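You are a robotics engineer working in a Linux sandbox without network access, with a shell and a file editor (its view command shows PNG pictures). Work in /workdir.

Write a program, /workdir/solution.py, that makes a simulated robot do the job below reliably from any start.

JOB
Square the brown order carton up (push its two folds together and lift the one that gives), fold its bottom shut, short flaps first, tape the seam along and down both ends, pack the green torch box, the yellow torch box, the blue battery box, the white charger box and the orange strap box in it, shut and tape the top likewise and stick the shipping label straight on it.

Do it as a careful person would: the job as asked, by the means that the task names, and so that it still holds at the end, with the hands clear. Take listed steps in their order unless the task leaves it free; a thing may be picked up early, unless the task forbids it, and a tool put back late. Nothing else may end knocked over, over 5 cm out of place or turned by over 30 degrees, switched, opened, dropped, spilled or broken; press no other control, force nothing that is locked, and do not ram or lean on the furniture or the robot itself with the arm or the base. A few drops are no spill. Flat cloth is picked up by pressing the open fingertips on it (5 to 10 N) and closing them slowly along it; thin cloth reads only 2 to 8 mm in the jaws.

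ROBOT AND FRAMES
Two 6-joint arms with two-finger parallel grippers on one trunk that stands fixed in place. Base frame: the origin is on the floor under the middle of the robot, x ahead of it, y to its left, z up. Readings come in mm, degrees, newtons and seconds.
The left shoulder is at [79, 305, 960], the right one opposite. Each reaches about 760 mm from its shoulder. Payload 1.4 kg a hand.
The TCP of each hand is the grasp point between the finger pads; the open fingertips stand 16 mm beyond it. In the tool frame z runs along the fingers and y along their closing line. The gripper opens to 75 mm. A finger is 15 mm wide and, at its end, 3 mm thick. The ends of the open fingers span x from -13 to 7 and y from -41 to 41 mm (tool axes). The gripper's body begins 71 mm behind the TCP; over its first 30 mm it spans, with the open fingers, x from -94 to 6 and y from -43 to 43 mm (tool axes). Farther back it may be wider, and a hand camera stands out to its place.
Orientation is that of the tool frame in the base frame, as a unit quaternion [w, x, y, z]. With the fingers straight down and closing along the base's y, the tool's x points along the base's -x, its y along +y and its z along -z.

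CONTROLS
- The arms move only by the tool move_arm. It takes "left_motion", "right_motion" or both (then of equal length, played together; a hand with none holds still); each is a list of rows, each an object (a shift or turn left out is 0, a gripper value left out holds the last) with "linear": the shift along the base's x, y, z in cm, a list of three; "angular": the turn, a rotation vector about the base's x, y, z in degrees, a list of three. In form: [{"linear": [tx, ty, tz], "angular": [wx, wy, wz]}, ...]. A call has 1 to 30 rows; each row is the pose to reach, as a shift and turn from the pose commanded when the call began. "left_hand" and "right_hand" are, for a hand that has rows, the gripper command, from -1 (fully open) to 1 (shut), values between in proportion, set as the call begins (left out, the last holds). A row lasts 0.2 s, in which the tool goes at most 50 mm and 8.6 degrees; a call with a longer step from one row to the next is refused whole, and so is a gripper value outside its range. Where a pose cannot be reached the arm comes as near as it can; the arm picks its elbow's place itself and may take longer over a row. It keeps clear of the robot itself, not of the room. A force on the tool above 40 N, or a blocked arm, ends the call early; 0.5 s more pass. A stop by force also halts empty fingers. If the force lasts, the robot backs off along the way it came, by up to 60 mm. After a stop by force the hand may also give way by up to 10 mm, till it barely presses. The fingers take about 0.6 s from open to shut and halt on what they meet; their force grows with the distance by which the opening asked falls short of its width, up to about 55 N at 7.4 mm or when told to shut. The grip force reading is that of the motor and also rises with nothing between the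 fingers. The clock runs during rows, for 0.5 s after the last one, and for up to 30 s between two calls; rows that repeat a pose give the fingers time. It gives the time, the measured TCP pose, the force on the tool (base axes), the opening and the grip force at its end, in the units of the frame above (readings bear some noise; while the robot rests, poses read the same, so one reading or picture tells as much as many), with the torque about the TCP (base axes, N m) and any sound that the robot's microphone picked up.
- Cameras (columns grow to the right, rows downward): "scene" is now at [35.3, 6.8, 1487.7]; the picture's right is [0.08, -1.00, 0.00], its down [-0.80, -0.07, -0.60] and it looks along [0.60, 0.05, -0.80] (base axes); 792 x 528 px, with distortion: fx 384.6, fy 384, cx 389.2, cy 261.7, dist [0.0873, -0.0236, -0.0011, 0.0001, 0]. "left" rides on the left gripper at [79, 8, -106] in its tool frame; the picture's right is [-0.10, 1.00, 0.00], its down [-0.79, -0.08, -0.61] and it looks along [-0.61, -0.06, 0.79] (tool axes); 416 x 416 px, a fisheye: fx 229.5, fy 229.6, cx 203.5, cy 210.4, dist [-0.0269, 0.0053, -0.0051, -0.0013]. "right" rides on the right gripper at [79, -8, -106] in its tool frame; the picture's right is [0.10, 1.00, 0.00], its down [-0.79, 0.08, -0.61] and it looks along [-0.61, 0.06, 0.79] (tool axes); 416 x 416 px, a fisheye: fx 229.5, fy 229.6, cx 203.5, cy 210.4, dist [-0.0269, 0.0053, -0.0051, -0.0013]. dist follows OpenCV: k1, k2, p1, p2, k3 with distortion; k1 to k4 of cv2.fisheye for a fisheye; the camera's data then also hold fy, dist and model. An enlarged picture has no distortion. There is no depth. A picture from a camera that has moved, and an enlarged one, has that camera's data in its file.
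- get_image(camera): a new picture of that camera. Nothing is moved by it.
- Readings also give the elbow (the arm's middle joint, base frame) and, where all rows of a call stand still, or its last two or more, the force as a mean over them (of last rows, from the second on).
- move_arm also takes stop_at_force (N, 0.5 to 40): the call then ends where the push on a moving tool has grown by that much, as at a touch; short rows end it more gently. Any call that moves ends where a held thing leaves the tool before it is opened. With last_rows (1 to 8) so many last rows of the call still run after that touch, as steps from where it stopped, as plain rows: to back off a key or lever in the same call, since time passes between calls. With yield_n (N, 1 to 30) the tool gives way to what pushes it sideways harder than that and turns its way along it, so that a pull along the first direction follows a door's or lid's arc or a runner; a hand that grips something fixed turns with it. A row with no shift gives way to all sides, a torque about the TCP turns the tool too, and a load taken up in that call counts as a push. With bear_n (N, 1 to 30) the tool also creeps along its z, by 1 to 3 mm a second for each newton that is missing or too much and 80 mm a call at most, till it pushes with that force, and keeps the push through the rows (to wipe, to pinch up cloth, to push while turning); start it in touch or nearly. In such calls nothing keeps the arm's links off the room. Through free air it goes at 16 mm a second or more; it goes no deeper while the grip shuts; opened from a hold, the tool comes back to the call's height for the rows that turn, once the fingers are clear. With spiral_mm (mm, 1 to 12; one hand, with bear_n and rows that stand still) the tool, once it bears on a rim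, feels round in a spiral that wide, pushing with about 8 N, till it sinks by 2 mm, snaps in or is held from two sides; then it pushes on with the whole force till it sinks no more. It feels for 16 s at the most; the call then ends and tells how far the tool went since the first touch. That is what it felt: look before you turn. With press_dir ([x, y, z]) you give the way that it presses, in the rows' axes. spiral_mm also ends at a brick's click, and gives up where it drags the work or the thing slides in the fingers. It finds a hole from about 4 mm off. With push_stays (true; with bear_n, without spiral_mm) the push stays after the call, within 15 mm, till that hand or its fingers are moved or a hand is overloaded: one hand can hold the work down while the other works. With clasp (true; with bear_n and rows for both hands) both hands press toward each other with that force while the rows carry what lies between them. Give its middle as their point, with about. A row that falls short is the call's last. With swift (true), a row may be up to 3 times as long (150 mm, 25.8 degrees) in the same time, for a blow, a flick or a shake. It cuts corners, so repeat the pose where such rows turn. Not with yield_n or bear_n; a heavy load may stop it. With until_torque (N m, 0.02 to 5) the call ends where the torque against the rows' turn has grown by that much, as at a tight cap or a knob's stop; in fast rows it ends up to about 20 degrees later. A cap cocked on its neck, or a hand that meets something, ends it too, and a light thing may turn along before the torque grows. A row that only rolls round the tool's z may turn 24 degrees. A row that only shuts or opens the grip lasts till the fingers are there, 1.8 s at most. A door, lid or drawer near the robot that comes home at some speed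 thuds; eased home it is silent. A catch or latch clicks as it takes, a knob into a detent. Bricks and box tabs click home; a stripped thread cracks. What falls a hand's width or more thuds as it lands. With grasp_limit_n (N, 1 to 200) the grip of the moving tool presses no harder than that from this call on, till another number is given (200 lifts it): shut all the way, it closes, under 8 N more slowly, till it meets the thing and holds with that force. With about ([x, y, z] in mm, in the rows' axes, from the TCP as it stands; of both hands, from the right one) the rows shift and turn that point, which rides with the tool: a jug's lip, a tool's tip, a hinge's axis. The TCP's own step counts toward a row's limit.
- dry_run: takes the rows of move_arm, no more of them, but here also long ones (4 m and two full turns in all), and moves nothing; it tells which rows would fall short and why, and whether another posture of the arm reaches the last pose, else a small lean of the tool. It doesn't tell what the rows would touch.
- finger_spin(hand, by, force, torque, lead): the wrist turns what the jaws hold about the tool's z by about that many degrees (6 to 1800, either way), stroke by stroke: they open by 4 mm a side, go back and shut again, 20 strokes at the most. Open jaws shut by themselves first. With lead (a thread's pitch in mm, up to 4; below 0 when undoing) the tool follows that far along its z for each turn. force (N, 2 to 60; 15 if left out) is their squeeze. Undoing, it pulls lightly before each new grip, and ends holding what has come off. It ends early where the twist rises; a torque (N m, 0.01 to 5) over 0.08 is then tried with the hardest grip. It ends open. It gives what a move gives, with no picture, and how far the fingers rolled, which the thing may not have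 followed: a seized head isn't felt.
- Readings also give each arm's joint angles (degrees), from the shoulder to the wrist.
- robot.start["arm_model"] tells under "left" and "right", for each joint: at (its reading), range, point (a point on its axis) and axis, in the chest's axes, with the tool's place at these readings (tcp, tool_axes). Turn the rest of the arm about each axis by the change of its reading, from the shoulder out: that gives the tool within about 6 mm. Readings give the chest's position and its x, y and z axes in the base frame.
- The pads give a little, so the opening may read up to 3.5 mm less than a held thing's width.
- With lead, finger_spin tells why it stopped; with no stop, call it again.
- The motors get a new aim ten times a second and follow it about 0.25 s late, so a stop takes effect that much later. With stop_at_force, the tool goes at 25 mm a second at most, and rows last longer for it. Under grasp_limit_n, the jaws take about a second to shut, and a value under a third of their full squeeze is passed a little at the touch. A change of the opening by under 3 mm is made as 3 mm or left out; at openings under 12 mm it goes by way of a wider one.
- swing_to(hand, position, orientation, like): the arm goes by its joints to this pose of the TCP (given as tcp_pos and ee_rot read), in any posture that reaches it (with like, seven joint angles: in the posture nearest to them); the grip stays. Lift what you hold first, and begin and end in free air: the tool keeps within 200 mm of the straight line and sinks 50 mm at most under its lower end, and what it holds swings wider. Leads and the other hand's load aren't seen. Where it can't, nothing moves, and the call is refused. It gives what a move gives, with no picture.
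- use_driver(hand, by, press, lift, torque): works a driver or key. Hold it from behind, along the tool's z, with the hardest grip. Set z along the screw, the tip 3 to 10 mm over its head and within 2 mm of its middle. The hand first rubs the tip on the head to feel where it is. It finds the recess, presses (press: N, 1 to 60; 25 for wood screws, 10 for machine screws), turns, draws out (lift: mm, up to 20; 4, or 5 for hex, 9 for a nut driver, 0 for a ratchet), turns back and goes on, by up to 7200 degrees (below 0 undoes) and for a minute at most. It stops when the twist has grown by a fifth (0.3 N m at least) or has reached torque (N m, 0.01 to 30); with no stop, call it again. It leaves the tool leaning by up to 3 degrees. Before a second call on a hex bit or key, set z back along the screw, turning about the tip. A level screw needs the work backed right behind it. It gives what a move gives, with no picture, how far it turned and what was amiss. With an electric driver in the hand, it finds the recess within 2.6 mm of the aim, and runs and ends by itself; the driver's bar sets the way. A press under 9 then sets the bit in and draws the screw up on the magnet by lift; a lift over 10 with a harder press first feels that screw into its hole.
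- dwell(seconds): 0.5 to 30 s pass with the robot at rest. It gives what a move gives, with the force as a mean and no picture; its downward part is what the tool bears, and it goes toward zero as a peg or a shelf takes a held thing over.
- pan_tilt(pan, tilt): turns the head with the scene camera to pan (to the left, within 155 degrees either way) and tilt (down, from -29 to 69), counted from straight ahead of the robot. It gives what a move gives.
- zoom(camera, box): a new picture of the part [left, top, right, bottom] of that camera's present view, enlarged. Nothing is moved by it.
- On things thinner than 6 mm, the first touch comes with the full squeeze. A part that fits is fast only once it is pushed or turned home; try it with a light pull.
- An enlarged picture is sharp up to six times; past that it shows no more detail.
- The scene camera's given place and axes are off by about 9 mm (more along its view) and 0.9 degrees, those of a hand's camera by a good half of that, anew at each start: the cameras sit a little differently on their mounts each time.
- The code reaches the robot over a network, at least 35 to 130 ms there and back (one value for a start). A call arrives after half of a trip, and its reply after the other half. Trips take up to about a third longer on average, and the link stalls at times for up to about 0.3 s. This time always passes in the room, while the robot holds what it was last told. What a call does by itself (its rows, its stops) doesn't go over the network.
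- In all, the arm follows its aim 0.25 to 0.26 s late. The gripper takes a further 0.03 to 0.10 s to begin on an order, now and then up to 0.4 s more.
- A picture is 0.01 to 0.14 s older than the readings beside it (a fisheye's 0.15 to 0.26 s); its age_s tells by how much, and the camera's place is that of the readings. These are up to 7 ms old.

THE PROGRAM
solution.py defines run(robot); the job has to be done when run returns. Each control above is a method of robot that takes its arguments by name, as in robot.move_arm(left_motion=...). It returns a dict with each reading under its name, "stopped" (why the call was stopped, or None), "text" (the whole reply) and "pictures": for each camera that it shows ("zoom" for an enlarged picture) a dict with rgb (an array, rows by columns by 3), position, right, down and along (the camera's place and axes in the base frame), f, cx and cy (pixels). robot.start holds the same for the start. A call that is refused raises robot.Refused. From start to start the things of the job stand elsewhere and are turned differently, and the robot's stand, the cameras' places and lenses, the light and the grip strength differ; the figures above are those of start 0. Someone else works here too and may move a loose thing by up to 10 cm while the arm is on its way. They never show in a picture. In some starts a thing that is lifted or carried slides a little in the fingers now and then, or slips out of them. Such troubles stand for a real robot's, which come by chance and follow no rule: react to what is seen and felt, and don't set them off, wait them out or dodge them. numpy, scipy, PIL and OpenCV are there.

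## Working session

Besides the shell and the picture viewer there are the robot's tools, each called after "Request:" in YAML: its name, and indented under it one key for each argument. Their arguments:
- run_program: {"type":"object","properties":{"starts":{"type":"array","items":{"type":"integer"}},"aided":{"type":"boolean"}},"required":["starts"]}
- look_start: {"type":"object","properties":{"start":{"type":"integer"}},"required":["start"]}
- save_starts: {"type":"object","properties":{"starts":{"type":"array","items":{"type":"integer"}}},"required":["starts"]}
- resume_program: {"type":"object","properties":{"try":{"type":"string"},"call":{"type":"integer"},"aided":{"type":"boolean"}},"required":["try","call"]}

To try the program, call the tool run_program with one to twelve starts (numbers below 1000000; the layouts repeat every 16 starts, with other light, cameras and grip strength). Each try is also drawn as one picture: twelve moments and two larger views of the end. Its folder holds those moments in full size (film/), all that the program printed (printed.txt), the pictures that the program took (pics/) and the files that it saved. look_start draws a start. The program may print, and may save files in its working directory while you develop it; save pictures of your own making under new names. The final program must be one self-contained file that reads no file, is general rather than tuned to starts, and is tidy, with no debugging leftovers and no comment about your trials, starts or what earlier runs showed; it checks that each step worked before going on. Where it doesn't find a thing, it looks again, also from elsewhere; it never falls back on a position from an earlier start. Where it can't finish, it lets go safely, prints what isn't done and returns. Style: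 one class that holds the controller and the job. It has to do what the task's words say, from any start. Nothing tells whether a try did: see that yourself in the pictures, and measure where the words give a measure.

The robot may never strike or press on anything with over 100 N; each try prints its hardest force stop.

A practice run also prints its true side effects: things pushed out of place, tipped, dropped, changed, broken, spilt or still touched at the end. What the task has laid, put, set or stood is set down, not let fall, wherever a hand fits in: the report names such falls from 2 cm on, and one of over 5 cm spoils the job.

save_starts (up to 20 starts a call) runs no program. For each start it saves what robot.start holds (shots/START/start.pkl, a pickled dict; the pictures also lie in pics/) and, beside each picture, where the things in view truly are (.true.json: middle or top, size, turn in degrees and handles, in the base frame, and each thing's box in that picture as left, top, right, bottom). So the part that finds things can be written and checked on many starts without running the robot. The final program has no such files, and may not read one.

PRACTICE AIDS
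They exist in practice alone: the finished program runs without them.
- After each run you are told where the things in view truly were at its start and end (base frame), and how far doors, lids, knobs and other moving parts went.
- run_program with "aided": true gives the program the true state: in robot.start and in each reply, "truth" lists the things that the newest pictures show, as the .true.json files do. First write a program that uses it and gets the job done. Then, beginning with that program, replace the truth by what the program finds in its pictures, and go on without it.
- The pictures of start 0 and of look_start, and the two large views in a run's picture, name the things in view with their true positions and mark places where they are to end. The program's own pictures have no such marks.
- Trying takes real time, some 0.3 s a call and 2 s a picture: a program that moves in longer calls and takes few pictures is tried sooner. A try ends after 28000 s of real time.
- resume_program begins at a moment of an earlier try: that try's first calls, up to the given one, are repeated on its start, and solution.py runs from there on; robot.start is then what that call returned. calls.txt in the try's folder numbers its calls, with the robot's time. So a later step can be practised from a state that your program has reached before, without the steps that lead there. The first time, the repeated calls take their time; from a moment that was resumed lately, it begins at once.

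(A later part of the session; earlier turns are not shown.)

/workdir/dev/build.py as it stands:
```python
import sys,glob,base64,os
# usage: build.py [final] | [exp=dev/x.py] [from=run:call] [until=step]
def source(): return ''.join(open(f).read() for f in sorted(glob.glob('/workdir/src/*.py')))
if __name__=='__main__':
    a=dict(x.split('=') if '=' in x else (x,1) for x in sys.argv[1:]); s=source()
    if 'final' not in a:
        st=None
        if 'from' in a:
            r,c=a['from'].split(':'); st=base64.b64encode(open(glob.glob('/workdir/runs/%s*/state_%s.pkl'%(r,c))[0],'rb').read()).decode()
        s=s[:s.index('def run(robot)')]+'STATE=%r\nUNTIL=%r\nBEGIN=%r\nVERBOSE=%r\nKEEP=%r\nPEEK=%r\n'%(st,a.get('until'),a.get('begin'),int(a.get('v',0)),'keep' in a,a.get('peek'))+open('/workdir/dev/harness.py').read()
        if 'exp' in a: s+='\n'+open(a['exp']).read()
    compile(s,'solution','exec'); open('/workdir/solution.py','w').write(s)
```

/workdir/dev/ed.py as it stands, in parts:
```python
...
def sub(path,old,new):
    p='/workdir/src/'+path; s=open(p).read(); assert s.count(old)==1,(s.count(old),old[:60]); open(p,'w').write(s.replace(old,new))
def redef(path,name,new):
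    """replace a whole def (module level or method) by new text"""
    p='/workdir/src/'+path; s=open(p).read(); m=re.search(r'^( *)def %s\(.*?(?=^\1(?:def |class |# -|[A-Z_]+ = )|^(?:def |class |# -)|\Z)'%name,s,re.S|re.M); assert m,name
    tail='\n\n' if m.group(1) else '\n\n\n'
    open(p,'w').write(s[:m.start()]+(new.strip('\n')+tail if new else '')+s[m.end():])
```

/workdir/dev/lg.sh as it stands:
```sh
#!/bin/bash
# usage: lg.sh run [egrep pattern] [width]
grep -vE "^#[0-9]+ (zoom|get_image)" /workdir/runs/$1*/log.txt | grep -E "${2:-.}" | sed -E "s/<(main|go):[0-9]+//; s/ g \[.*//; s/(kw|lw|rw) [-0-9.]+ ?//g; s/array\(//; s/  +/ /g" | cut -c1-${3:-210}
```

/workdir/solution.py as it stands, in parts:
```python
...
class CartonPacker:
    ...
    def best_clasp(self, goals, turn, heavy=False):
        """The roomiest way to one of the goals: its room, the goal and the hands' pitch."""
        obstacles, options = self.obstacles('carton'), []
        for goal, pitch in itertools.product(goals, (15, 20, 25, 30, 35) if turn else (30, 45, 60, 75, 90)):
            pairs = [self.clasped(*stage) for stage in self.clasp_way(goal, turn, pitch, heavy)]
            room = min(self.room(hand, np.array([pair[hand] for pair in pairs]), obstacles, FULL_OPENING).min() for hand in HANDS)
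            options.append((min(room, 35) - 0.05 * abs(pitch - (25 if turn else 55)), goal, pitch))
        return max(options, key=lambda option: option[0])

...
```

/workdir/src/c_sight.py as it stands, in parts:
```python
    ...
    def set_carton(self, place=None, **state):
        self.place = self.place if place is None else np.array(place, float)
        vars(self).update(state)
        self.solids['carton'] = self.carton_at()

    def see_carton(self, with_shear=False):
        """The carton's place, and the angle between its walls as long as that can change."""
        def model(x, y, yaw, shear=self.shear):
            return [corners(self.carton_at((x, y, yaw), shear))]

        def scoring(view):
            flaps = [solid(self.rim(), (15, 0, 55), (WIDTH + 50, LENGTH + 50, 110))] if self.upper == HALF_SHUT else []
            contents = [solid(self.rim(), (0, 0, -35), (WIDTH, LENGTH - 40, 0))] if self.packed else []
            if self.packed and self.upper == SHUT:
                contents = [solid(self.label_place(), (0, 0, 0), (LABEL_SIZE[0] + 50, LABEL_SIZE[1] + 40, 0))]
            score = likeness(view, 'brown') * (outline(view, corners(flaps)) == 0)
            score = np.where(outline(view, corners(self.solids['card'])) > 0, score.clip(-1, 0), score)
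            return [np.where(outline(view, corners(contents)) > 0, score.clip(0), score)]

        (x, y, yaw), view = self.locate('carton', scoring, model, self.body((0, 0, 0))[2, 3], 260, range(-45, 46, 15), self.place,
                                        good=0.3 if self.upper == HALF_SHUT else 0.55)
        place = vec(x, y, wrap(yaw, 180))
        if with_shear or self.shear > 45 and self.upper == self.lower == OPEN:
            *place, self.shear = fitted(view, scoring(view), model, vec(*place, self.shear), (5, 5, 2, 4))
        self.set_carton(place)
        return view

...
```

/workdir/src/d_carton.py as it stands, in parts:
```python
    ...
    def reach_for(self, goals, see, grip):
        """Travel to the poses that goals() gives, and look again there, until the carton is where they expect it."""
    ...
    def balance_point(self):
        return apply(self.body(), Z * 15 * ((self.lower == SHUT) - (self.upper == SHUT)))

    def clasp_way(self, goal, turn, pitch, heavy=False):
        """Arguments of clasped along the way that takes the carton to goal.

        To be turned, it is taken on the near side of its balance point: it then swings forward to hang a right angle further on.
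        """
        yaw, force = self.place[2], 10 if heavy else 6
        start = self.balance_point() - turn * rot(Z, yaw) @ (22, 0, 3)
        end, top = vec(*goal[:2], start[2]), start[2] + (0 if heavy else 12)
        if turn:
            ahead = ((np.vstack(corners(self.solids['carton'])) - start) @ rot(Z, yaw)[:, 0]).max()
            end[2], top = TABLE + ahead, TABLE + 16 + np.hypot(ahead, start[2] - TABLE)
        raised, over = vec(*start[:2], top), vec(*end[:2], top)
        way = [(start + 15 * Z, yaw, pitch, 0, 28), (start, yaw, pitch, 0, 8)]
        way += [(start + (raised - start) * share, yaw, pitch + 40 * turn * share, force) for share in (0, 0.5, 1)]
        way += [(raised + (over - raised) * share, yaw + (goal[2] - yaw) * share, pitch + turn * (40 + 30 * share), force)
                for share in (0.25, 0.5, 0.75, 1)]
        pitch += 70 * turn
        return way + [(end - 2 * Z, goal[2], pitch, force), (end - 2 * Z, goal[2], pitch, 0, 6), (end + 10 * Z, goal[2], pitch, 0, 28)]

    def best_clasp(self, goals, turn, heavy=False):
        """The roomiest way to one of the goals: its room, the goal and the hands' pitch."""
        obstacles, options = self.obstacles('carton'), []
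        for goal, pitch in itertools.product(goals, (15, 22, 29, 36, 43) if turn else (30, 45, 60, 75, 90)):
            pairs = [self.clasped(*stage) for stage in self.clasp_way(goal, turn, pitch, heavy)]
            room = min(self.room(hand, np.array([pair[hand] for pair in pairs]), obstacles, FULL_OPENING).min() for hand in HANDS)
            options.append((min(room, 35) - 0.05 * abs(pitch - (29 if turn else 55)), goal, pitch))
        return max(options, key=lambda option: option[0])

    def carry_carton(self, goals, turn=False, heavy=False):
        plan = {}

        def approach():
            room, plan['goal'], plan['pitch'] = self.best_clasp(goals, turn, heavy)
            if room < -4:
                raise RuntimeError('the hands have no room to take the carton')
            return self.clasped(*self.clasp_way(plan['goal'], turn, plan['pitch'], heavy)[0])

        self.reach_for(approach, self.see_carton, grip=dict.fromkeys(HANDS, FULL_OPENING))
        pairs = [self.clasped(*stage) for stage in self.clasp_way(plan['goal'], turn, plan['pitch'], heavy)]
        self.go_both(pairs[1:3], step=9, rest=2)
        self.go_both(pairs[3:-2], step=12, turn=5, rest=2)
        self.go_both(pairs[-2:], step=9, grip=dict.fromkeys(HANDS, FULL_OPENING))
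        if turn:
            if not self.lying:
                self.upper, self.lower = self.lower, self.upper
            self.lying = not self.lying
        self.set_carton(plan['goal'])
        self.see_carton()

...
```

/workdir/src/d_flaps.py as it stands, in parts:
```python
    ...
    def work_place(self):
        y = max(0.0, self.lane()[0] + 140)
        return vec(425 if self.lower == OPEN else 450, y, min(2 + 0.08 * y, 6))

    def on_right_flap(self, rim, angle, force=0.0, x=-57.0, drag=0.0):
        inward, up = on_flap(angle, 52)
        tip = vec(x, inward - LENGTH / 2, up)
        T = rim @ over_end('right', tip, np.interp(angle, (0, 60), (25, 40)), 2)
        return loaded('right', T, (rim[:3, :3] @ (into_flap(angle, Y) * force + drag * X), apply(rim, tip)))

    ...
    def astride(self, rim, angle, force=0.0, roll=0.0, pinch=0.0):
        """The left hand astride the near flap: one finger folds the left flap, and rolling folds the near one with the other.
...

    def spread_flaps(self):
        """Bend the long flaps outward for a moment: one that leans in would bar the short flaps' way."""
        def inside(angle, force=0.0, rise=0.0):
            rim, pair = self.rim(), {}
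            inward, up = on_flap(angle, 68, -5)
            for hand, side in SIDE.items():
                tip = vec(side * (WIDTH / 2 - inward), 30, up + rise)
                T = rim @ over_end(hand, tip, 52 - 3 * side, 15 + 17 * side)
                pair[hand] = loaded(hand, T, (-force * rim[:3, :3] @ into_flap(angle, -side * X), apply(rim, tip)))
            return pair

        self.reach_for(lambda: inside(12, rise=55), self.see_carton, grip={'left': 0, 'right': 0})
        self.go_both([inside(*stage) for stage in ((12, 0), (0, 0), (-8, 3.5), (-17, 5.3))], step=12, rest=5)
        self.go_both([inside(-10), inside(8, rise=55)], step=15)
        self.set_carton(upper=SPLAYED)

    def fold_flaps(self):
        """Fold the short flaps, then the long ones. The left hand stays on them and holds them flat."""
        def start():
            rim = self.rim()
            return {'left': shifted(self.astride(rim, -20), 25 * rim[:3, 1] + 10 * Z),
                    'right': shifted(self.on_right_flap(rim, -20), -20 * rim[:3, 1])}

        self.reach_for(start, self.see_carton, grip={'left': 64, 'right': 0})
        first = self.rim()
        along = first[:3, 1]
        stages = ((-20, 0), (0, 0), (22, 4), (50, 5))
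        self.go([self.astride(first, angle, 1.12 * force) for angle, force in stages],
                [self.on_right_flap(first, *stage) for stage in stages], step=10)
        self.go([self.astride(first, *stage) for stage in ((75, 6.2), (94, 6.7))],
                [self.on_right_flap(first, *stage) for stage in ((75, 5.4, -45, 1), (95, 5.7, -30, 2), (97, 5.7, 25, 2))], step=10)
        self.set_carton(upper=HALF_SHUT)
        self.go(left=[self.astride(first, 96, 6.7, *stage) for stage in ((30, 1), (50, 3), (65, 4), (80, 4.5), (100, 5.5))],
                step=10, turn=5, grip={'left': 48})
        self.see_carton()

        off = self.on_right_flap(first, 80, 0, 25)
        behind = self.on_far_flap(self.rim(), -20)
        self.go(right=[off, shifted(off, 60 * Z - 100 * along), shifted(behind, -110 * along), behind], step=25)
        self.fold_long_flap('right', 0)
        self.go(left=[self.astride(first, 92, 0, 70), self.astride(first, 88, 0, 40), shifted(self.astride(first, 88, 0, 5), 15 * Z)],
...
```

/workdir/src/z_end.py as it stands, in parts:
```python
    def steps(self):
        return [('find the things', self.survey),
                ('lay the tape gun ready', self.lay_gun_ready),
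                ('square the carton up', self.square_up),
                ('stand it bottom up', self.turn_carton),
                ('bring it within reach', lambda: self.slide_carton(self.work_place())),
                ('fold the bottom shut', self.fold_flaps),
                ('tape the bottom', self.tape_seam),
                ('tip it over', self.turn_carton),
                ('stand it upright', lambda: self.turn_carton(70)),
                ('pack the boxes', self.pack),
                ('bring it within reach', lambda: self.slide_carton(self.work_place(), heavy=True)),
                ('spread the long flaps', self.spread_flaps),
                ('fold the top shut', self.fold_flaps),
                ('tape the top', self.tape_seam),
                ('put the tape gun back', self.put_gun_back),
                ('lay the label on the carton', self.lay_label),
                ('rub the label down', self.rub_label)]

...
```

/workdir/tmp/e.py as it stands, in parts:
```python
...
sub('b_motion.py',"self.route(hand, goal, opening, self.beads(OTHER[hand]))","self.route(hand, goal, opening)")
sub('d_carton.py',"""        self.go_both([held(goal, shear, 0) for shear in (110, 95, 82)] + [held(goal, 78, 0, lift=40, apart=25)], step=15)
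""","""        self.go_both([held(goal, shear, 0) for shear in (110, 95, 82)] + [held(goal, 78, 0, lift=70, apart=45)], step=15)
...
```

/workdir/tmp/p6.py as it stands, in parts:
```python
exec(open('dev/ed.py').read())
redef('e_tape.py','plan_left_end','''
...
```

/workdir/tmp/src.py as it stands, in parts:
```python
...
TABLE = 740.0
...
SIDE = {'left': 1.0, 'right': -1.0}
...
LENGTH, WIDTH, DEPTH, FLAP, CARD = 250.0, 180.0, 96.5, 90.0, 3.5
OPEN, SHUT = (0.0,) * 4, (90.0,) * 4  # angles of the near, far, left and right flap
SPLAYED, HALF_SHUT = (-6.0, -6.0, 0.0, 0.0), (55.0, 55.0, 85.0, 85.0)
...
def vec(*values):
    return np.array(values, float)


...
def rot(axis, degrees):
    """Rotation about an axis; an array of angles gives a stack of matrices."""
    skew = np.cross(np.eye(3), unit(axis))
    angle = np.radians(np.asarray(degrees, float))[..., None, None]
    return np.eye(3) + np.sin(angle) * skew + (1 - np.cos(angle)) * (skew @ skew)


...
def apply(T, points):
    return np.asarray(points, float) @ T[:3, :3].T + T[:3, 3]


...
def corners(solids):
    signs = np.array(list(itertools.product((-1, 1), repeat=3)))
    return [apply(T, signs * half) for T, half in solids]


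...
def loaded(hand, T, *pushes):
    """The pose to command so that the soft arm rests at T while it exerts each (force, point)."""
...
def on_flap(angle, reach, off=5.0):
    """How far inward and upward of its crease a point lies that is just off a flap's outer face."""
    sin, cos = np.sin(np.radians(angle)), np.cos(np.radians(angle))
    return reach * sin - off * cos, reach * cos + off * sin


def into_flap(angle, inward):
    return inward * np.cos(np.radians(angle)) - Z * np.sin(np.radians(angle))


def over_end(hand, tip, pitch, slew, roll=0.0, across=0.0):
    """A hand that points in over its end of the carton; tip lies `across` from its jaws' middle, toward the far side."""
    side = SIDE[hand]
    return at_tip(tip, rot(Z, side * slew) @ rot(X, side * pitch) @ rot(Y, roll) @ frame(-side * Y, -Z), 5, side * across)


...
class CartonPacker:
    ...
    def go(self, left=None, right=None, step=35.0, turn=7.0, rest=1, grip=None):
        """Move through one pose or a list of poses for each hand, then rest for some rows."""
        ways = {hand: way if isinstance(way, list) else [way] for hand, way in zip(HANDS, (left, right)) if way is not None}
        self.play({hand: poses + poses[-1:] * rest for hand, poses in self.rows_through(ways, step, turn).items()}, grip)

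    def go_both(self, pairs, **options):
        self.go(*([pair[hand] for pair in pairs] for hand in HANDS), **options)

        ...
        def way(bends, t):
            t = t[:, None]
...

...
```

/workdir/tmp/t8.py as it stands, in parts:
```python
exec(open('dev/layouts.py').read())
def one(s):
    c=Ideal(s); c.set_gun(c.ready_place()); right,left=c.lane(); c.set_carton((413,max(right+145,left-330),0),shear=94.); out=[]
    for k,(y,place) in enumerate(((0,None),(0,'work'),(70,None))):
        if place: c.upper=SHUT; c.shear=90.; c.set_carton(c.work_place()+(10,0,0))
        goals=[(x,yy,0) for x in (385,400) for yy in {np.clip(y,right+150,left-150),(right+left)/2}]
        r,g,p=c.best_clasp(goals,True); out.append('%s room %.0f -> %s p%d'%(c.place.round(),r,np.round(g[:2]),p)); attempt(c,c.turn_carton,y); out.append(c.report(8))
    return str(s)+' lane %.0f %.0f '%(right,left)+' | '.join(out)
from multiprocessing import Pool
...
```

```bash
cd /workdir; cat > tmp/ed1.py <<'E'
exec(open('dev/ed.py').read())
redef('d_carton.py','clasp_way','''
    def clasp_way(self, goal, turn, pitch, heavy=False):
        """Arguments of clasped along the way that takes the carton to goal, turning it forward by a right angle or not at all."""
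        start, yaw, force = self.balance_point(), self.place[2], 10 if heavy else 6
        ahead = ((np.vstack(corners(self.solids['carton'])) - start) @ rot(Z, yaw)[:, 0]).max()
        lift = 28 if turn else 0 if heavy else 12

        def stage(share, rise, *squeeze):
            gone, angle = min(1, 2 * share), 90 * turn * share
            height = (rot(Y, -angle) @ vec(ahead, 0, start[2] - TABLE))[2]
            return (vec(*(start[:2] + gone * (goal[:2] - start[:2])), TABLE + height + rise), yaw + gone * (goal[2] - yaw), pitch + angle, *squeeze)

        return ([stage(0, 15, 0, 28), stage(0, 0, 0, 8), stage(0, 0, force)] + [stage(share, lift, force) for share in np.linspace(0, 1, 7)]
                + [stage(1, -3, force), stage(1, -5, 2.5), stage(1, -2, 0, 6), stage(1, 10, 0, 28)])
''')
sub('d_carton.py','(15, 22, 29, 36, 43) if turn','(15, 20, 25, 30, 35) if turn')
sub('d_carton.py','abs(pitch - (29 if turn else 55))','abs(pitch - (25 if turn else 55))')
sub('d_carton.py','''        self.go_both(pairs[3:-2], step=12, turn=5, rest=2)
''','''        self.go_both(pairs[3:-3], step=12, turn=5, rest=1)
        self.go_both(pairs[-3:-2], step=3, rest=3)
''')
sub('d_flaps.py','''        return vec(425 if self.lower == OPEN else 450, y, min(2 + 0.08 * y, 6))''','''        return vec(412 if self.lower == OPEN else 445, y, 0.05 * y)''')
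redef('d_flaps.py','spread_flaps','''
    def spread_flaps(self):
        """Bend the long flaps outward for a moment, since one that leans in would bar the short flaps' way.

        The fingers also draw an open tube square: they meet the two flaps at matching places, and then go opposite each other.
        """
        def inside(angle, force=0.0, rise=0.0, skew=1.0):
            rim, pair = self.rim(), {}
            inward, up = on_flap(angle, 68, -5)
            for hand, side in SIDE.items():
                tip = vec(side * (WIDTH / 2 - inward), 30 + side * skew * WIDTH / 2 * np.sin(np.radians(self.shear - 91)), up + rise)
                T = rim @ over_end(hand, tip, 52 - 3 * side, 15 + 17 * side)
                pair[hand] = loaded(hand, T, (-force * rim[:3, :3] @ into_flap(angle, -side * X), apply(rim, tip)))
            return pair

        for _ in range(3):
            self.reach_for(lambda: inside(12, rise=55), self.see_carton, grip={'left': 0, 'right': 0})
            self.go_both([inside(*stage) for stage in ((12, 0), (0, 0), (-8, 3.5), (-17, 5.3, 0, -0.3))], step=12, rest=5)
            self.go_both([inside(-10, skew=0), inside(8, rise=55, skew=0)], step=15)
            self.set_carton(upper=SPLAYED)
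            self.see_carton()
            if 86.5 < self.shear < 97:
                return
        raise RuntimeError('the carton does not stand square')
''')
sub('d_flaps.py','''        self.go([self.astride(first, *stage) for stage in ((75, 6.2), (94, 6.7))],
                [self.on_right_flap(first, *stage) for stage in ((75, 5.4, -45, 1), (95, 5.7, -30, 2), (97, 5.7, 25, 2))], step=10)
''','''        self.go([self.astride(first, *stage) for stage in ((75, 6.2), (94, 6.7))],
                [self.on_right_flap(first, *stage) for stage in ((75, 5.4), (95, 5.7))], step=10)
        self.go(right=[self.on_right_flap(first, *stage) for stage in ((70, 2), (40, 0), (40, 0, 25), (70, 3.5, 25), (97, 5.7, 25))], step=12)
''')
sub('d_flaps.py','''x=-57.0, drag=0.0):''','''x=-57.0):''')
sub('d_flaps.py','''(rim[:3, :3] @ (into_flap(angle, Y) * force + drag * X), apply(rim, tip))''','''(rim[:3, :3] @ into_flap(angle, Y) * force, apply(rim, tip))''')
sub('c_sight.py','''if with_shear or self.shear > 45 and self.upper == self.lower == OPEN:''','''if with_shear or self.shear > 45 and self.lower == OPEN and self.upper in (OPEN, SPLAYED):''')
sub('z_end.py','''                ('fold the bottom shut', self.fold_flaps),''','''                ('spread the long flaps', self.spread_flaps),
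                ('fold the bottom shut', self.fold_flaps),''')
E
python3 tmp/ed1.py; sed -i 's/if place: c.upper/if place: c.park(); c.upper/' tmp/t8.py; python3 tmp/t8.py | cut -c1-220; python3 dev/build.py until=7
```

```text
0 lane -208 302 [413. -28.   0.] room 25 -> [385.   0.] p20 |  | [422.   0.   0.] room 35 -> [385.  47.] p20 |  | [385.  47.   0.] room 13 -> [385.  47.] p25 | 
1 lane -147 326 [413.  -2.   0.] room 17 -> [385.   3.] p20 |  | [422.   0.   0.] room 31 -> [385.  89.] p20 |  | [385.  89.   0.] room 16 -> [385.  89.] p25 | 
2 lane -97 383 [413.  53.   0.] room 11 -> [385.  53.] p20 | carry_carton:1219: ik=5 | [422.  43.   2.] room 25 -> [385. 143.] p15 |  | [385. 143.   0.] room 4 -> [400. 143.] p20 | 
3 lane -205 300 [413. -30.   0.] room 25 -> [385.   0.] p20 |  | [422.   0.   0.] room 35 -> [385.  47.] p20 |  | [385.  47.   0.] room 13 -> [385.  70.] p25 | 
4 lane -249 232 [413. -98.   0.] room 25 -> [385.   0.] p20 |  | [422.   0.   0.] room 35 -> [385.   0.] p20 |  | [385.   0.   0.] room 20 -> [385.  -9.] p30 | 
5 lane -205 328 [413.  -2.   0.] room 25 -> [385.   0.] p20 |  | [422.   0.   0.] room 35 -> [385.  62.] p20 |  | [385.  62.   0.] room 13 -> [385.  62.] p25 | 
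6 lane -251 236 [413. -94.   0.] room 17 -> [385.   0.] p20 |  | [422.   0.   0.] room 35 -> [385.   0.] p20 |  | [385.   0.   0.] room 23 -> [385.  -7.] p30 | 
7 lane -196 302 [413. -28.   0.] room 25 -> [385.   0.] p20 |  | [422.   0.   0.] room 35 -> [385.  53.] p20 |  | [385.  53.   0.] room 13 -> [385.  53.] p25 | 
8 lane -158 395 [413.  65.   0.] room 1 -> [385.   0.] p25 |  | [422.   0.   0.] room 14 -> [385.   0.] p25 |  | [385.   0.   0.] room 16 -> [385.  70.] p25 | 
9 lane -196 268 [413. -51.   0.] room 17 -> [385.   0.] p20 |  | [422.   0.   0.] room 35 -> [385.   0.] p20 |  | [385.   0.   0.] room 12 -> [385.  36.] p25 | 
10 lane -115 381 [413.  51.   0.] room 16 -> [385.  35.] p20 |  | [422.  25.   1.] room 26 -> [385. 133.] p15 |  | [385. 133.   0.] room 16 -> [385. 133.] p20 | 
11 lane -153 325 [413.  -5.   0.] room 25 -> [385.   0.] p20 |  | [422.   0.   0.] room 32 -> [385.  86.] p20 |  | [385.  86.   0.] room 15 -> [385.  86.] p25 | 
12 lane -251 265 [413. -65.   0.] room 18 -> [385.   0.] p20 |  | [422.   0.   0.] room 35 -> [385.   0.] p20 |  | [385.   0.   0.] room 23 -> [385.   7.] p30 | 
13 lane -211 318 [413. -12.   0.] room 25 -> [385.   0.] p20 |  | [422.   0.   0.] room 35 -> [385.  53.] p20 |  | [385.  53.   0.] room 13 -> [385.  53.] p25 | 
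14 lane -249 250 [413. -80.   0.] room 17 -> [385.   0.] p20 |  | [422.   0.   0.] room 28 -> [385.   0.] p15 |  | [385.   0.   0.] room -7 -> [385.   0.] p20 | carry_carton:1221: yellow=-3
15 lane -159 335 [413.   5.   0.] room 4 -> [385.   0.] p20 |  | [422.   0.   0.] room 22 -> [385.   0.] p25 |  | [385.   0.   0.] room 16 -> [385.  70.] p25 | 
```

Request:
run_program:
  starts: [18,20,26,30]
  aided: true

```text
start 18: the program ran to its end; ended at 290 s after 146 calls; force stops 0; side effects: od carton back bottom is still touched; od carton front bottom is still touched; picture: runs/124_start18/film.png
truly, at the start (base frame, mm): green torch box middle [382.0, 493.0, 776.0], turned 100.0 degrees; brown order carton inside top [408.0, 226.0, 833.0], turned -80.0 degrees; yellow torch box middle [471.0, 509.0, 776.0], turned 100.0 degrees; blue battery box middle [559.0, 472.0, 759.0], turned 100.0 degrees; white charger box middle [540.0, 575.0, 765.0], turned 100.0 degrees; orange strap box middle [618.0, 536.0, 760.0], turned 100.0 degrees; shipping label middle [568.0, -322.0, 823.0], turned -95.0 degrees; brown order carton back bottom flap middle [388.0, 40.0, 752.0], turned to 0.0 degrees (shut 90.0, open 0.0); brown order carton back wall middle [480.0, 56.0, 752.0], turned to 178.0 degrees (shut 90.0, open 0.0); brown order carton front bottom flap middle [357.0, 217.0, 742.0], turned to 0.0 degrees (shut 90.0, open 0.0); brown order carton left bottom flap middle [355.0, 252.0, 749.0], turned to 0.0 degrees (shut 90.0, open 0.0); brown order carton left wall middle [443.0, 268.0, 749.0], turned to 2.0 degrees (shut 90.0, open 0.0); brown order carton back top flap middle [573.0, 72.0, 752.0], turned to 0.0 degrees (shut 90.0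, open 0.0); red tape gun middle [515.0, -161.0, 777.0], turned -5.0 degrees; brown order carton front top flap middle [542.0, 249.0, 742.0], turned to 0.0 degrees (shut 90.0, open 0.0); order board middle [500.0, 515.0, 744.0], turned 100.0 degrees
truly, at the end (base frame, mm): brown order carton middle [309.0, 52.0, 881.0], turned -104.0 degrees; green torch box middle [382.0, 493.0, 776.0], turned 100.0 degrees; brown order carton inside top [398.0, 31.0, 923.0], turned -104.0 degrees; yellow torch box middle [471.0, 509.0, 776.0], turned 100.0 degrees; blue battery box middle [559.0, 472.0, 759.0], turned 100.0 degrees; white charger box middle [540.0, 575.0, 765.0], turned 100.0 degrees; orange strap box middle [618.0, 536.0, 760.0], turned 100.0 degrees; shipping label middle [568.0, -322.0, 823.0], turned -95.0 degrees; brown order carton left bottom flap middle [419.0, 113.0, 924.0], turned to 90.0 degrees (shut 90.0, open 0.0); brown order carton back bottom flap middle [444.0, 26.0, 929.0], turned to 90.3 degrees (shut 90.0, open 0.0); brown order carton front bottom flap middle [353.0, 42.0, 929.0], turned to 90.2 degrees (shut 90.0, open 0.0); brown order carton left wall middle [428.0, 157.0, 879.0], turned to 91.9 degrees (shut 90.0, open 0.0); brown order carton right bottom flap middle [378.0, -44.0, 927.0], turned to 90.0 degrees (shut 90.0, open 0.0); brown order carton back wall middle [488.0, 15.0, 881.0], turned to 88.1 degrees (shut 90.0, open 0.0); brown order carton right wall middle [369.0, -90.0, 883.0], turned to 91.9 degrees (shut 90.0, open 0.0); brown order carton back top flap middle [482.0, 14.0, 787.0], turned to 7.1 degrees (shut 90.0, open 0.0)
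truly, parts that move: brown order carton back bottom flap turns from 90 (shut) to 0 (open) degrees: 0 at the start, -13.3 to 90.3 on the way, 90.3 at the end; brown order carton back wall turns from 90 (shut) to 0 (open) degrees: 178 at the start, 46 to 178 on the way, 88.1 at the end; brown order carton front bottom flap turns from 90 (shut) to 0 (open) degrees: 0 at the start, -13.1 to 90.3 on the way, 90.2 at the end; brown order carton left bottom flap turns from 90 (shut) to 0 (open) degrees: 0 at the start, 0 to 98.8 on the way, 90 at the end; brown order carton left wall turns from 90 (shut) to 0 (open) degrees: 2 at the start, 2 to 134 on the way, 91.9 at the end; brown order carton back top flap turns from 90 (shut) to 0 (open) degrees: 0 at the start, 0 to 7.1 on the way, 7.1 at the end; brown order carton front top flap turns from 90 (shut) to 0 (open) degrees: 0 at the start, -0.3 to 1 on the way, 0 at the end; brown order carton left top flap turns from 90 (shut) to 0 (open) degrees: 0 at the start, 0 to 0 on the way, 0 at the end
The carton is packed, taped and labelled.
#144 END step 7 t=287 cpu=27

start 20: the program ran to its end; ended at 303 s after 150 calls; force stops 0; side effects: none; picture: runs/124_start20/film.png
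truly, at the start (base frame, mm): green torch box middle [758.0, 443.0, 776.0], turned -66.0 degrees; brown order carton inside top [467.0, 76.0, 833.0], turned -86.0 degrees; yellow torch box middle [676.0, 406.0, 776.0], turned -66.0 degrees; blue battery box middle [582.0, 420.0, 759.0], turned -66.0 degrees; white charger box middle [625.0, 325.0, 765.0], turned -66.0 degrees; orange strap box middle [539.0, 344.0, 760.0], turned -66.0 degrees; shipping label middle [552.0, -481.0, 823.0], turned -97.0 degrees; brown order carton back bottom flap middle [430.0, -108.0, 752.0], turned to 0.0 degrees (shut 90.0, open 0.0); brown order carton front bottom flap middle [416.0, 71.0, 742.0], turned to 0.0 degrees (shut 90.0, open 0.0); brown order carton left bottom flap middle [417.0, 107.0, 749.0], turned to 0.0 degrees (shut 90.0, open 0.0); brown order carton back wall middle [523.0, -101.0, 752.0], turned to 178.0 degrees (shut 90.0, open 0.0); brown order carton left wall middle [507.0, 114.0, 749.0], turned to 2.0 degrees (shut 90.0, open 0.0); brown order carton back top flap middle [617.0, -93.0, 752.0], turned to 0.0 degrees (shut 90.0, open 0.0); brown order carton front top flap middle [603.0, 86.0, 742.0], turned to 0.0 degrees (shut 90.0, open 0.0); brown order carton left top flap middle [596.0, 121.0, 749.0], turned to 0.0 degrees (shut 90.0, open 0.0); red tape gun middle [504.0, -318.0, 777.0], turned -7.0 degrees
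truly, at the end (base frame, mm): green torch box middle [758.0, 443.0, 776.0], turned -66.0 degrees; brown order carton inside top [450.0, 93.0, 834.0], turned -87.0 degrees; yellow torch box middle [676.0, 406.0, 776.0], turned -66.0 degrees; blue battery box middle [582.0, 420.0, 759.0], turned -66.0 degrees; white charger box middle [625.0, 325.0, 765.0], turned -66.0 degrees; orange strap box middle [539.0, 344.0, 760.0], turned -66.0 degrees; shipping label middle [552.0, -481.0, 823.0], turned -97.0 degrees; red tape gun middle [402.0, -454.0, 777.0], turned -113.0 degrees
truly, parts that move: brown order carton back bottom flap turns from 90 (shut) to 0 (open) degrees: 0 at the start, 0 to 0.4 on the way, 0.4 at the end; brown order carton front bottom flap turns from 90 (shut) to 0 (open) degrees: 0 at the start, -0.1 to 0 on the way, -0 at the end; brown order carton left bottom flap turns from 90 (shut) to 0 (open) degrees: 0 at the start, 0 to 0.4 on the way, 0.3 at the end; brown order carton back wall turns from 90 (shut) to 0 (open) degrees: 178 at the start, 177.9 to 178 on the way, 178 at the end; brown order carton left wall turns from 90 (shut) to 0 (open) degrees: 2 at the start, 2 to 2.1 on the way, 2 at the end; brown order carton back top flap turns from 90 (shut) to 0 (open) degrees: 0 at the start, 0 to 0.5 on the way, 0.3 at the end; brown order carton front top flap turns from 90 (shut) to 0 (open) degrees: 0 at the start, 0 to 0.1 on the way, 0 at the end; brown order carton left top flap turns from 90 (shut) to 0 (open) degrees: 0 at the start, 0 to 0.3 on the way, 0.3 at the end
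#69 Trouble ('the carton did not open') pop:1139<square_up:1153
Trouble in trying to square the carton up: the carton did not open
#94 Trouble ('the carton did not open') pop:1139<square_up:1153
Trouble in trying to square the carton up: the carton did not open
#119 Trouble ('the carton did not open') pop:1139<square_up:1153
Trouble in trying to square the carton up: the carton did not open
#144 Trouble ('the carton did not open') pop:1139<square_up:1153
Trouble in trying to square the carton up: the carton did not open
Not done: square the carton up; stand it bottom up; bring it within reach; spread the long flaps; fold the bottom shut
#148 END step 2 t=300 cpu=23

start 26: the program ran to its end; ended at 290 s after 147 calls; force stops 0; side effects: od carton back bottom is still touched; od carton front bottom is still touched; picture: runs/124_start26/film.png
truly, at the start (base frame, mm): green torch box middle [430.0, 571.0, 776.0], turned 71.0 degrees; brown order carton inside top [461.0, 220.0, 833.0], turned -78.0 degrees; yellow torch box middle [515.0, 542.0, 776.0], turned 71.0 degrees; blue battery box middle [574.0, 467.0, 759.0], turned 71.0 degrees; white charger box middle [608.0, 565.0, 765.0], turned 71.0 degrees; orange strap box middle [657.0, 493.0, 760.0], turned 71.0 degrees; shipping label middle [631.0, -324.0, 823.0], turned -91.0 degrees; brown order carton back bottom flap middle [448.0, 33.0, 752.0], turned to 0.0 degrees (shut 90.0, open 0.0); brown order carton left bottom flap middle [407.0, 244.0, 749.0], turned to 0.0 degrees (shut 90.0, open 0.0); brown order carton front bottom flap middle [411.0, 209.0, 742.0], turned to 0.0 degrees (shut 90.0, open 0.0); brown order carton left wall middle [495.0, 263.0, 749.0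], turned to 2.0 degrees (shut 90.0, open 0.0); order board middle [544.0, 532.0, 744.0], turned 71.0 degrees; brown order carton back wall middle [540.0, 53.0, 752.0], turned to 178.0 degrees (shut 90.0, open 0.0); brown order carton left top flap middle [583.0, 282.0, 749.0], turned to 0.0 degrees (shut 90.0, open 0.0); brown order carton front top flap middle [594.0, 248.0, 742.0], turned to 0.0 degrees (shut 90.0, open 0.0); red tape gun middle [568.0, -167.0, 777.0], turned -1.0 degrees
truly, at the end (base frame, mm): brown order carton middle [347.0, 5.0, 879.0], turned -81.0 degrees; green torch box middle [430.0, 571.0, 776.0], turned 71.0 degrees; brown order carton inside top [438.0, 18.0, 921.0], turned -81.0 degrees; yellow torch box middle [515.0, 542.0, 776.0], turned 71.0 degrees; blue battery box middle [574.0, 467.0, 759.0], turned 71.0 degrees; white charger box middle [608.0, 565.0, 765.0], turned 71.0 degrees; orange strap box middle [657.0, 493.0, 760.0], turned 71.0 degrees; shipping label middle [631.0, -324.0, 823.0], turned -91.0 degrees; brown order carton left bottom flap middle [426.0, 101.0, 923.0], turned to 90.0 degrees (shut 90.0, open 0.0); brown order carton back bottom flap middle [483.0, 30.0, 927.0], turned to 90.3 degrees (shut 90.0, open 0.0); brown order carton front bottom flap middle [392.0, 12.0, 927.0], turned to 90.3 degrees (shut 90.0, open 0.0); brown order carton left wall middle [418.0, 146.0, 879.0], turned to 91.3 degrees (shut 90.0, open 0.0); brown order carton right bottom flap middle [449.0, -60.0, 923.0], turned to 90.0 degrees (shut 90.0, open 0.0); brown order carton back wall middle [528.0, 36.0, 879.0], turned to 88.7 degrees (shut 90.0, open 0.0); brown order carton right wall middle [457.0, -105.0, 879.0],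 turned to 91.3 degrees (shut 90.0, open 0.0); brown order carton left top flap middle [418.0, 146.0, 789.0], turned to 0.3 degrees (shut 90.0, open 0.0)
truly, parts that move: brown order carton back bottom flap turns from 90 (shut) to 0 (open) degrees: 0 at the start, -13.4 to 90.3 on the way, 90.3 at the end; brown order carton left bottom flap turns from 90 (shut) to 0 (open) degrees: 0 at the start, 0 to 100 on the way, 90 at the end; brown order carton front bottom flap turns from 90 (shut) to 0 (open) degrees: 0 at the start, -15.1 to 90.3 on the way, 90.3 at the end; brown order carton left wall turns from 90 (shut) to 0 (open) degrees: 2 at the start, 2 to 135 on the way, 91.3 at the end; brown order carton back wall turns from 90 (shut) to 0 (open) degrees: 178 at the start, 45 to 178 on the way, 88.7 at the end; brown order carton left top flap turns from 90 (shut) to 0 (open) degrees: 0 at the start, 0 to 0.5 on the way, 0.3 at the end; brown order carton front top flap turns from 90 (shut) to 0 (open) degrees: 0 at the start, -0.6 to 0.4 on the way, -0.5 at the end; brown order carton back top flap turns from 90 (shut) to 0 (open) degrees: 0 at the start, 0 to 1.9 on the way, 0.4 at the end
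The carton is packed, taped and labelled.
#145 END step 7 t=287 cpu=29

start 30: the program ran to its end; ended at 255 s after 142 calls; force stops 0; side effects: od carton back bottom is still touched; od carton front bottom is still touched; picture: runs/124_start30/film.png
truly, at the start (base frame, mm): brown order carton middle [380.0, 104.0, 742.0], turned -89.0 degrees; green torch box middle [580.0, 355.0, 776.0], turned -90.0 degrees; brown order carton inside top [337.0, 103.0, 834.0], turned -89.0 degrees; yellow torch box middle [490.0, 355.0, 776.0], turned -90.0 degrees; blue battery box middle [410.0, 408.0, 759.0], turned -90.0 degrees; white charger box middle [409.0, 304.0, 765.0], turned -90.0 degrees; orange strap box middle [340.0, 357.0, 760.0], turned -90.0 degrees; shipping label middle [549.0, -468.0, 823.0], turned -81.0 degrees; brown order carton back bottom flap middle [287.0, -77.0, 752.0], turned to 0.1 degrees (shut 90.0, open 0.0); brown order carton front bottom flap middle [286.0, 103.0, 742.0], turned to -0.0 degrees (shut 90.0, open 0.0); brown order carton back wall middle [381.0, -76.0, 752.0], turned to 178.0 degrees (shut 90.0, open 0.0); brown order carton left bottom flap middle [289.0, 138.0, 749.0], turned to 0.1 degrees (shut 90.0, open 0.0); brown order carton left wall middle [379.0, 139.0, 749.0], turned to 2.0 degrees (shut 90.0, open 0.0); brown order carton back top flap middle [475.0, -75.0, 752.0], turned to 0.1 degrees (shut 90.0, open 0.0); brown order carton front top flap middle [473.0, 104.0, 742.0], turned to -0.0 degrees (shut 90.0, open 0.0); brown order carton left top flap middle [469.0, 139.0, 749.0], turned to 0.1 degrees (shut 90.0, open 0.0)
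truly, at the end (base frame, mm): brown order carton middle [323.0, -16.0, 879.0], turned -87.0 degrees; green torch box middle [580.0, 355.0, 776.0], turned -90.0 degrees; brown order carton inside top [415.0, -11.0, 921.0], turned -87.0 degrees; yellow torch box middle [490.0, 355.0, 776.0], turned -90.0 degrees; blue battery box middle [410.0, 408.0, 759.0], turned -90.0 degrees; white charger box middle [409.0, 304.0, 765.0], turned -90.0 degrees; orange strap box middle [340.0, 357.0, 760.0], turned -90.0 degrees; shipping label middle [549.0, -468.0, 823.0], turned -81.0 degrees; brown order carton left bottom flap middle [411.0, 72.0, 923.0], turned to 90.0 degrees (shut 90.0, open 0.0); brown order carton front bottom flap middle [369.0, -14.0, 927.0], turned to 90.3 degrees (shut 90.0, open 0.0); brown order carton back bottom flap middle [460.0, -5.0, 927.0], turned to 90.3 degrees (shut 90.0, open 0.0); brown order carton left wall middle [408.0, 118.0, 879.0], turned to 91.2 degrees (shut 90.0, open 0.0); brown order carton right bottom flap middle [418.0, -90.0, 923.0], turned to 90.0 degrees (shut 90.0, open 0.0); brown order carton back wall middle [506.0, -2.0, 879.0], turned to 88.8 degrees (shut 90.0, open 0.0); brown order carton right wall middle [421.0, -136.0, 879.0], turned to 91.2 degrees (shut 90.0, open 0.0); brown order carton left top flap middle [408.0, 117.0, 789.0], turned to 0.1 degrees (shut 90.0, open 0.0)
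truly, parts that move: brown order carton back bottom flap turns from 90 (shut) to 0 (open) degrees: 0.1 at the start, -14.3 to 90.3 on the way, 90.3 at the end; brown order carton front bottom flap turns from 90 (shut) to 0 (open) degrees: -0 at the start, -13.8 to 90.3 on the way, 90.3 at the end; brown order carton back wall turns from 90 (shut) to 0 (open) degrees: 178 at the start, 45 to 178 on the way, 88.8 at the end; brown order carton left bottom flap turns from 90 (shut) to 0 (open) degrees: 0.1 at the start, 0.1 to 92.4 on the way, 90 at the end; brown order carton left wall turns from 90 (shut) to 0 (open) degrees: 2 at the start, 2 to 135 on the way, 91.2 at the end; brown order carton back top flap turns from 90 (shut) to 0 (open) degrees: 0.1 at the start, -0.2 to 2.3 on the way, 0.5 at the end; brown order carton front top flap turns from 90 (shut) to 0 (open) degrees: -0 at the start, -1.1 to 0.2 on the way, -1.1 at the end; brown order carton left top flap turns from 90 (shut) to 0 (open) degrees: 0.1 at the start, 0.1 to 0.1 on the way, 0.1 at the end
The carton is packed, taped and labelled.
#140 END step 7 t=252 cpu=34
```

```bash
cd /workdir; bash dev/lg.sh 124_start20 'squeeze|see_tube|Trouble' 150 | head -24;  for s in 18 26 30; do echo == $s; bash dev/lg.sh 124_start$s 'see_carton|see_tube|STEP' 60 | sed -n '/STEP 2/,$p' | cut -d' ' -f1,3-7 | sed "s/('err',//" | tr '\n' ' '; echo;  bash dev/lg.sh 124_start$s 'squeeze' | wc -l; done
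```

```text
#50 see_tube [516.9 -11.7 4.4] 2.0 None
#62 squeeze:1117<pop:1123 l p [499.1 200.7 761.7] lag [ -2. -36.9 1.3] F [-1.7 7.5 3.4] w 0.0 q [10 43 98 17 86 16]
#62 squeeze:1117<pop:1123 r p [ 530.9 -225.1 759. ] lag [-7.7 39.5 2.9] F [ 2.4 -6.7 0.3] w 0.0 q [ 6 49 88 22 83 4]
#63 squeeze:1117<pop:1124 l p [496.6 201.7 763.7] lag [ 10. -40.4 19.4] F [ 0. 7. -2.9] w 0.0 q [10 43 98 18 86 16]
#63 squeeze:1117<pop:1124 r p [ 530.4 -215.6 814.1] lag [ 1.4 48.3 -2.9] F [-0.6 -7.6 0.2] w 0.0 q [ 17 41 90 24 111 4]
#64 squeeze:1117<pop:1127 l p [385.7 173.5 769. ] lag [-2.2 0.9 -4. ] F [-0.3 0.5 2.4] w 0.0 q [ 14 26 130 1 79 16]
#64 squeeze:1117<pop:1127 r p [ 396.2 -177.9 812.7] lag [-0.4 0.8 1.7] F [ 2. 0.4 -1. ] w 0.0 q [ 25 23 118 22 106 19]
#65 squeeze:1117<pop:1131 l p [385. 127.3 784.6] lag [-0.3 -1.4 0.7] F [ 0.9 -0.6 -0.5] w 0.0 q [ 16 26 129 -3 69 19]
#65 squeeze:1117<pop:1131 r p [ 404.5 -122.3 820.4] lag [-0.2 2.1 0.5] F [-0.8 0. -0.5] w 0.0 q [ 28 22 117 16 97 23]
#66 squeeze:1117<pop:1132 l p [386. 167.7 769.3] lag [-1.6 8.1 -4.1] F [ 0.6 -0.8 1. ] w 0.0 q [ 14 26 130 0 78 17]
#66 squeeze:1117<pop:1132 r p [ 392.4 -148. 860.1] lag [0.6 1.9 2.9] F [ 0.5 0.6 -0.9] w 0.0 q [ 28 19 111 33 104 23]
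#67 see_tube [504. -9.3 3.5] 2.0 None
#68 squeeze:1117<pop:1137 l p [389.5 217.2 766.8] lag [-4.5 2.3 -3.4] F [0.5 0.7 0.5] w 0.0 q [ 11 25 130 3 86 13]
#68 squeeze:1117<pop:1137 r p [ 384.9 -242.8 761.1] lag [-2.2 -2.3 -1.8] F [-0.4 -0.3 1.4] w 0.0 q [ 7 25 131 3 86 9]
#69 Trouble ('the carton did not open') pop:1139<square_up:1153
#75 see_tube [503.6 -6.4 3.3] 2.0 None
#87 squeeze:1117<pop:1123 l p [489.6 206. 761.5] lag [ -3. -35.9 1. ] F [-1. 6.9 1.8] w 0.0 q [ 9 42 101 16 85 14]
#87 squeeze:1117<pop:1123 r p [ 512.9 -220.8 758.8] lag [-4.9 38.7 4.1] F [ 0.7 -6.4 0.7] w 0.0 q [ 7 46 93 20 84 6]
#88 squeeze:1117<pop:1124 l p [488.1 206.6 765.3] lag [ 7.9 -39. 16.8] F [-0.5 6.6 -1.6] w 0.0 q [ 9 41 101 18 85 14]
#88 squeeze:1117<pop:1124 r p [ 514.3 -210.7 815.4] lag [ 2.6 47.5 -3.6] F [-0.6 -8.9 0. ] w 0.0 q [ 18 41 89 30 111 7]
#89 squeeze:1117<pop:1127 l p [385.3 179.2 768.6] lag [-2.4 0.7 -3.9] F [-2. 0.6 1.3] w 0.0 q [ 13 25 130 1 78 15]
#89 squeeze:1117<pop:1127 r p [ 394.9 -171.8 812.8] lag [1. 0.3 1.9] F [ 1.1 0.3 -0.6] w 0.0 q [ 26 23 117 22 107 20]
#90 squeeze:1117<pop:1131 l p [382.3 134.5 783.3] lag [ 1.5 -1.9 0.7] F [-0.4 0.3 -0.3] w 0.0 q [ 15 25 130 -2 69 18]
#90 squeeze:1117<pop:1131 r p [ 404.2 -116.8 821.6] lag [ 0.4 1.8 -0.2] F [-0.1 -0.8 -0.3] w 0.0 q [ 29 23 117 17 97 23]
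== 18
#49 2 square the carton up #50 [467.3 143.2 9.8] 2.0 None #53 [467.2 143.3 9.8] 2.0 None #77 [388.9 157.8 2.3] 38.3  #82 [416. 50.5 2.5] 90.7  #82 3 stand it bottom up #85 [415.7 50.8 2.7] 90.7  #91 [394.3 49.6 2.3] 88.4  #91 4 bring it within reach #94 [394.2 49.1 2.2] 88.1  #99 [414. 40.1 2.3] 91.1  #99 5 spread the long flaps #102 [414.1 39.2 2.3] 90.6  #105 [421.1 39.2 2.5] 90.4  #105 6 fold the bottom shut #108 [420.1 40.3 2.2] 91.1  #113 [433. 39.9 2.3] 91.1  #116 [421.1 34.7 -3.3] 91.1  #118 [411.5 31.4 -7.4] 91.1  #120 [406.9 30.6 -9. ] 91.1 #122 [406.3 30.6 -8.9] 91.1  #124 [406.1 29.9 -9.3] 91.1  #126 [405. 29.6 -9.8] 91.1  #128 [403.5 29.7 -10.2] 91.1  #130 [402.6 28.9 -10.7] 91.1  #132 [402.8 29.3 -10.6] 91.1  #137 [403.4 30.4 -13.8] 91.1  #139 [403.2 30. -13.7] 91.1  #141 [403.3 30.1 -13.8] 91.1  #144 [403. 31.1 -12.9] 90.0  
26
== 26
#49 2 square the carton up #50 [523. 140. 12.] 2.0 None #53 [522.8 140.5 12. ] 2.0 #78 [387.6 158.1 1.8] 37.6  #83 [416.7 55.3 2.2] 94.4  #83 3 stand it bottom up #86 [416.7 55.3 2.2] 94.4  #92 [387.3 38.5 -3.8] 95.2  #92 4 bring it within reach #95 [387. 38.2 -4.2] 95.5  #100 [419.1 24.8 5.5] 83.2  #100 5 spread the long flaps #103 [419.5 24.1 5.3] 83.2  #106 [427.1 23.6 9.5] 85.8  #109 [427.1 23.7 9.4] 86.0  #112 [433.4 23.2 11.1] 87.6  #112 6 fold the bottom shut #115 [432. 23.9 11.1] 87.7  #120 [441.2 17.2 10.5] 87.7  #123 [438.3 14.3 8.9] 87.7  #125 [438.4 14.5 9.2] 87.7  #127 [438.4 14.5 9.2] 87.7  #129 [438.4 14.5 9.2] 87.7  #131 [438.4 14.5 9.2] 87.7  #133 [438.2 14.5 9.2] 87.7  #138 [441. 14.6 8.8] 87.7  #140 [441.1 14.5 8.8] 87.7  #142 [440.9 14.4 8.8] 87.7  #145 [439.4 20. 9.2] 90.0  
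26
== 30
#49 2 square the carton up #50 [379.3 13.2 0.4] 2.0 None #53 [379.2 13.6 0.6] 2.0 None #67 [384.8 32.1 0.9] 36.6 None #72 [411.6 -76.6 1.3] 94.8  #72 3 stand it bottom up #75 [411.4 -77. 1.1] 94.7  #81 [378.9 -1.7 2.4] 86.4  #81 4 bring it within reach #84 [378.9 -1.7 2.6] 86.4  #89 [415.7 -2.8 1.2] 86.9  #89 5 spread the long flaps #92 [416.4 -3.3 0.5] 87.0  #95 [417.1 -4. 3.3] 86.2  #98 [417.1 -4. 3.3] 86.2  #101 [418.8 -5.2 6.5] 86.5  #104 [418.7 -5.1 6.4] 86.7  #107 [418.8 -5.3 7.7] 87.9  #107 6 fold the bottom shut #110 [417.7 -4.9 7.8] 88.1  #115 [424.4 -7.7 8. ] 88.1 #118 [417.9 -12.6 4.6] 88.1  #120 [414.7 -14.9 3.3] 88.1  #122 [414.9 -15.1 3.3] 88.1  #124 [414.9 -15. 3.3] 88.1  #126 [415. -15.3 3.3] 88.1  #128 [415.1 -15. 3.1] 88.1  #133 [415.7 -14.1 3. ] 88.1 #135 [415.5 -14.6 3.1] 88.1  #137 [415.3 -14. 3.1] 88.1  #140 [414.5 -10.4 3.4] 90.0  
10
```

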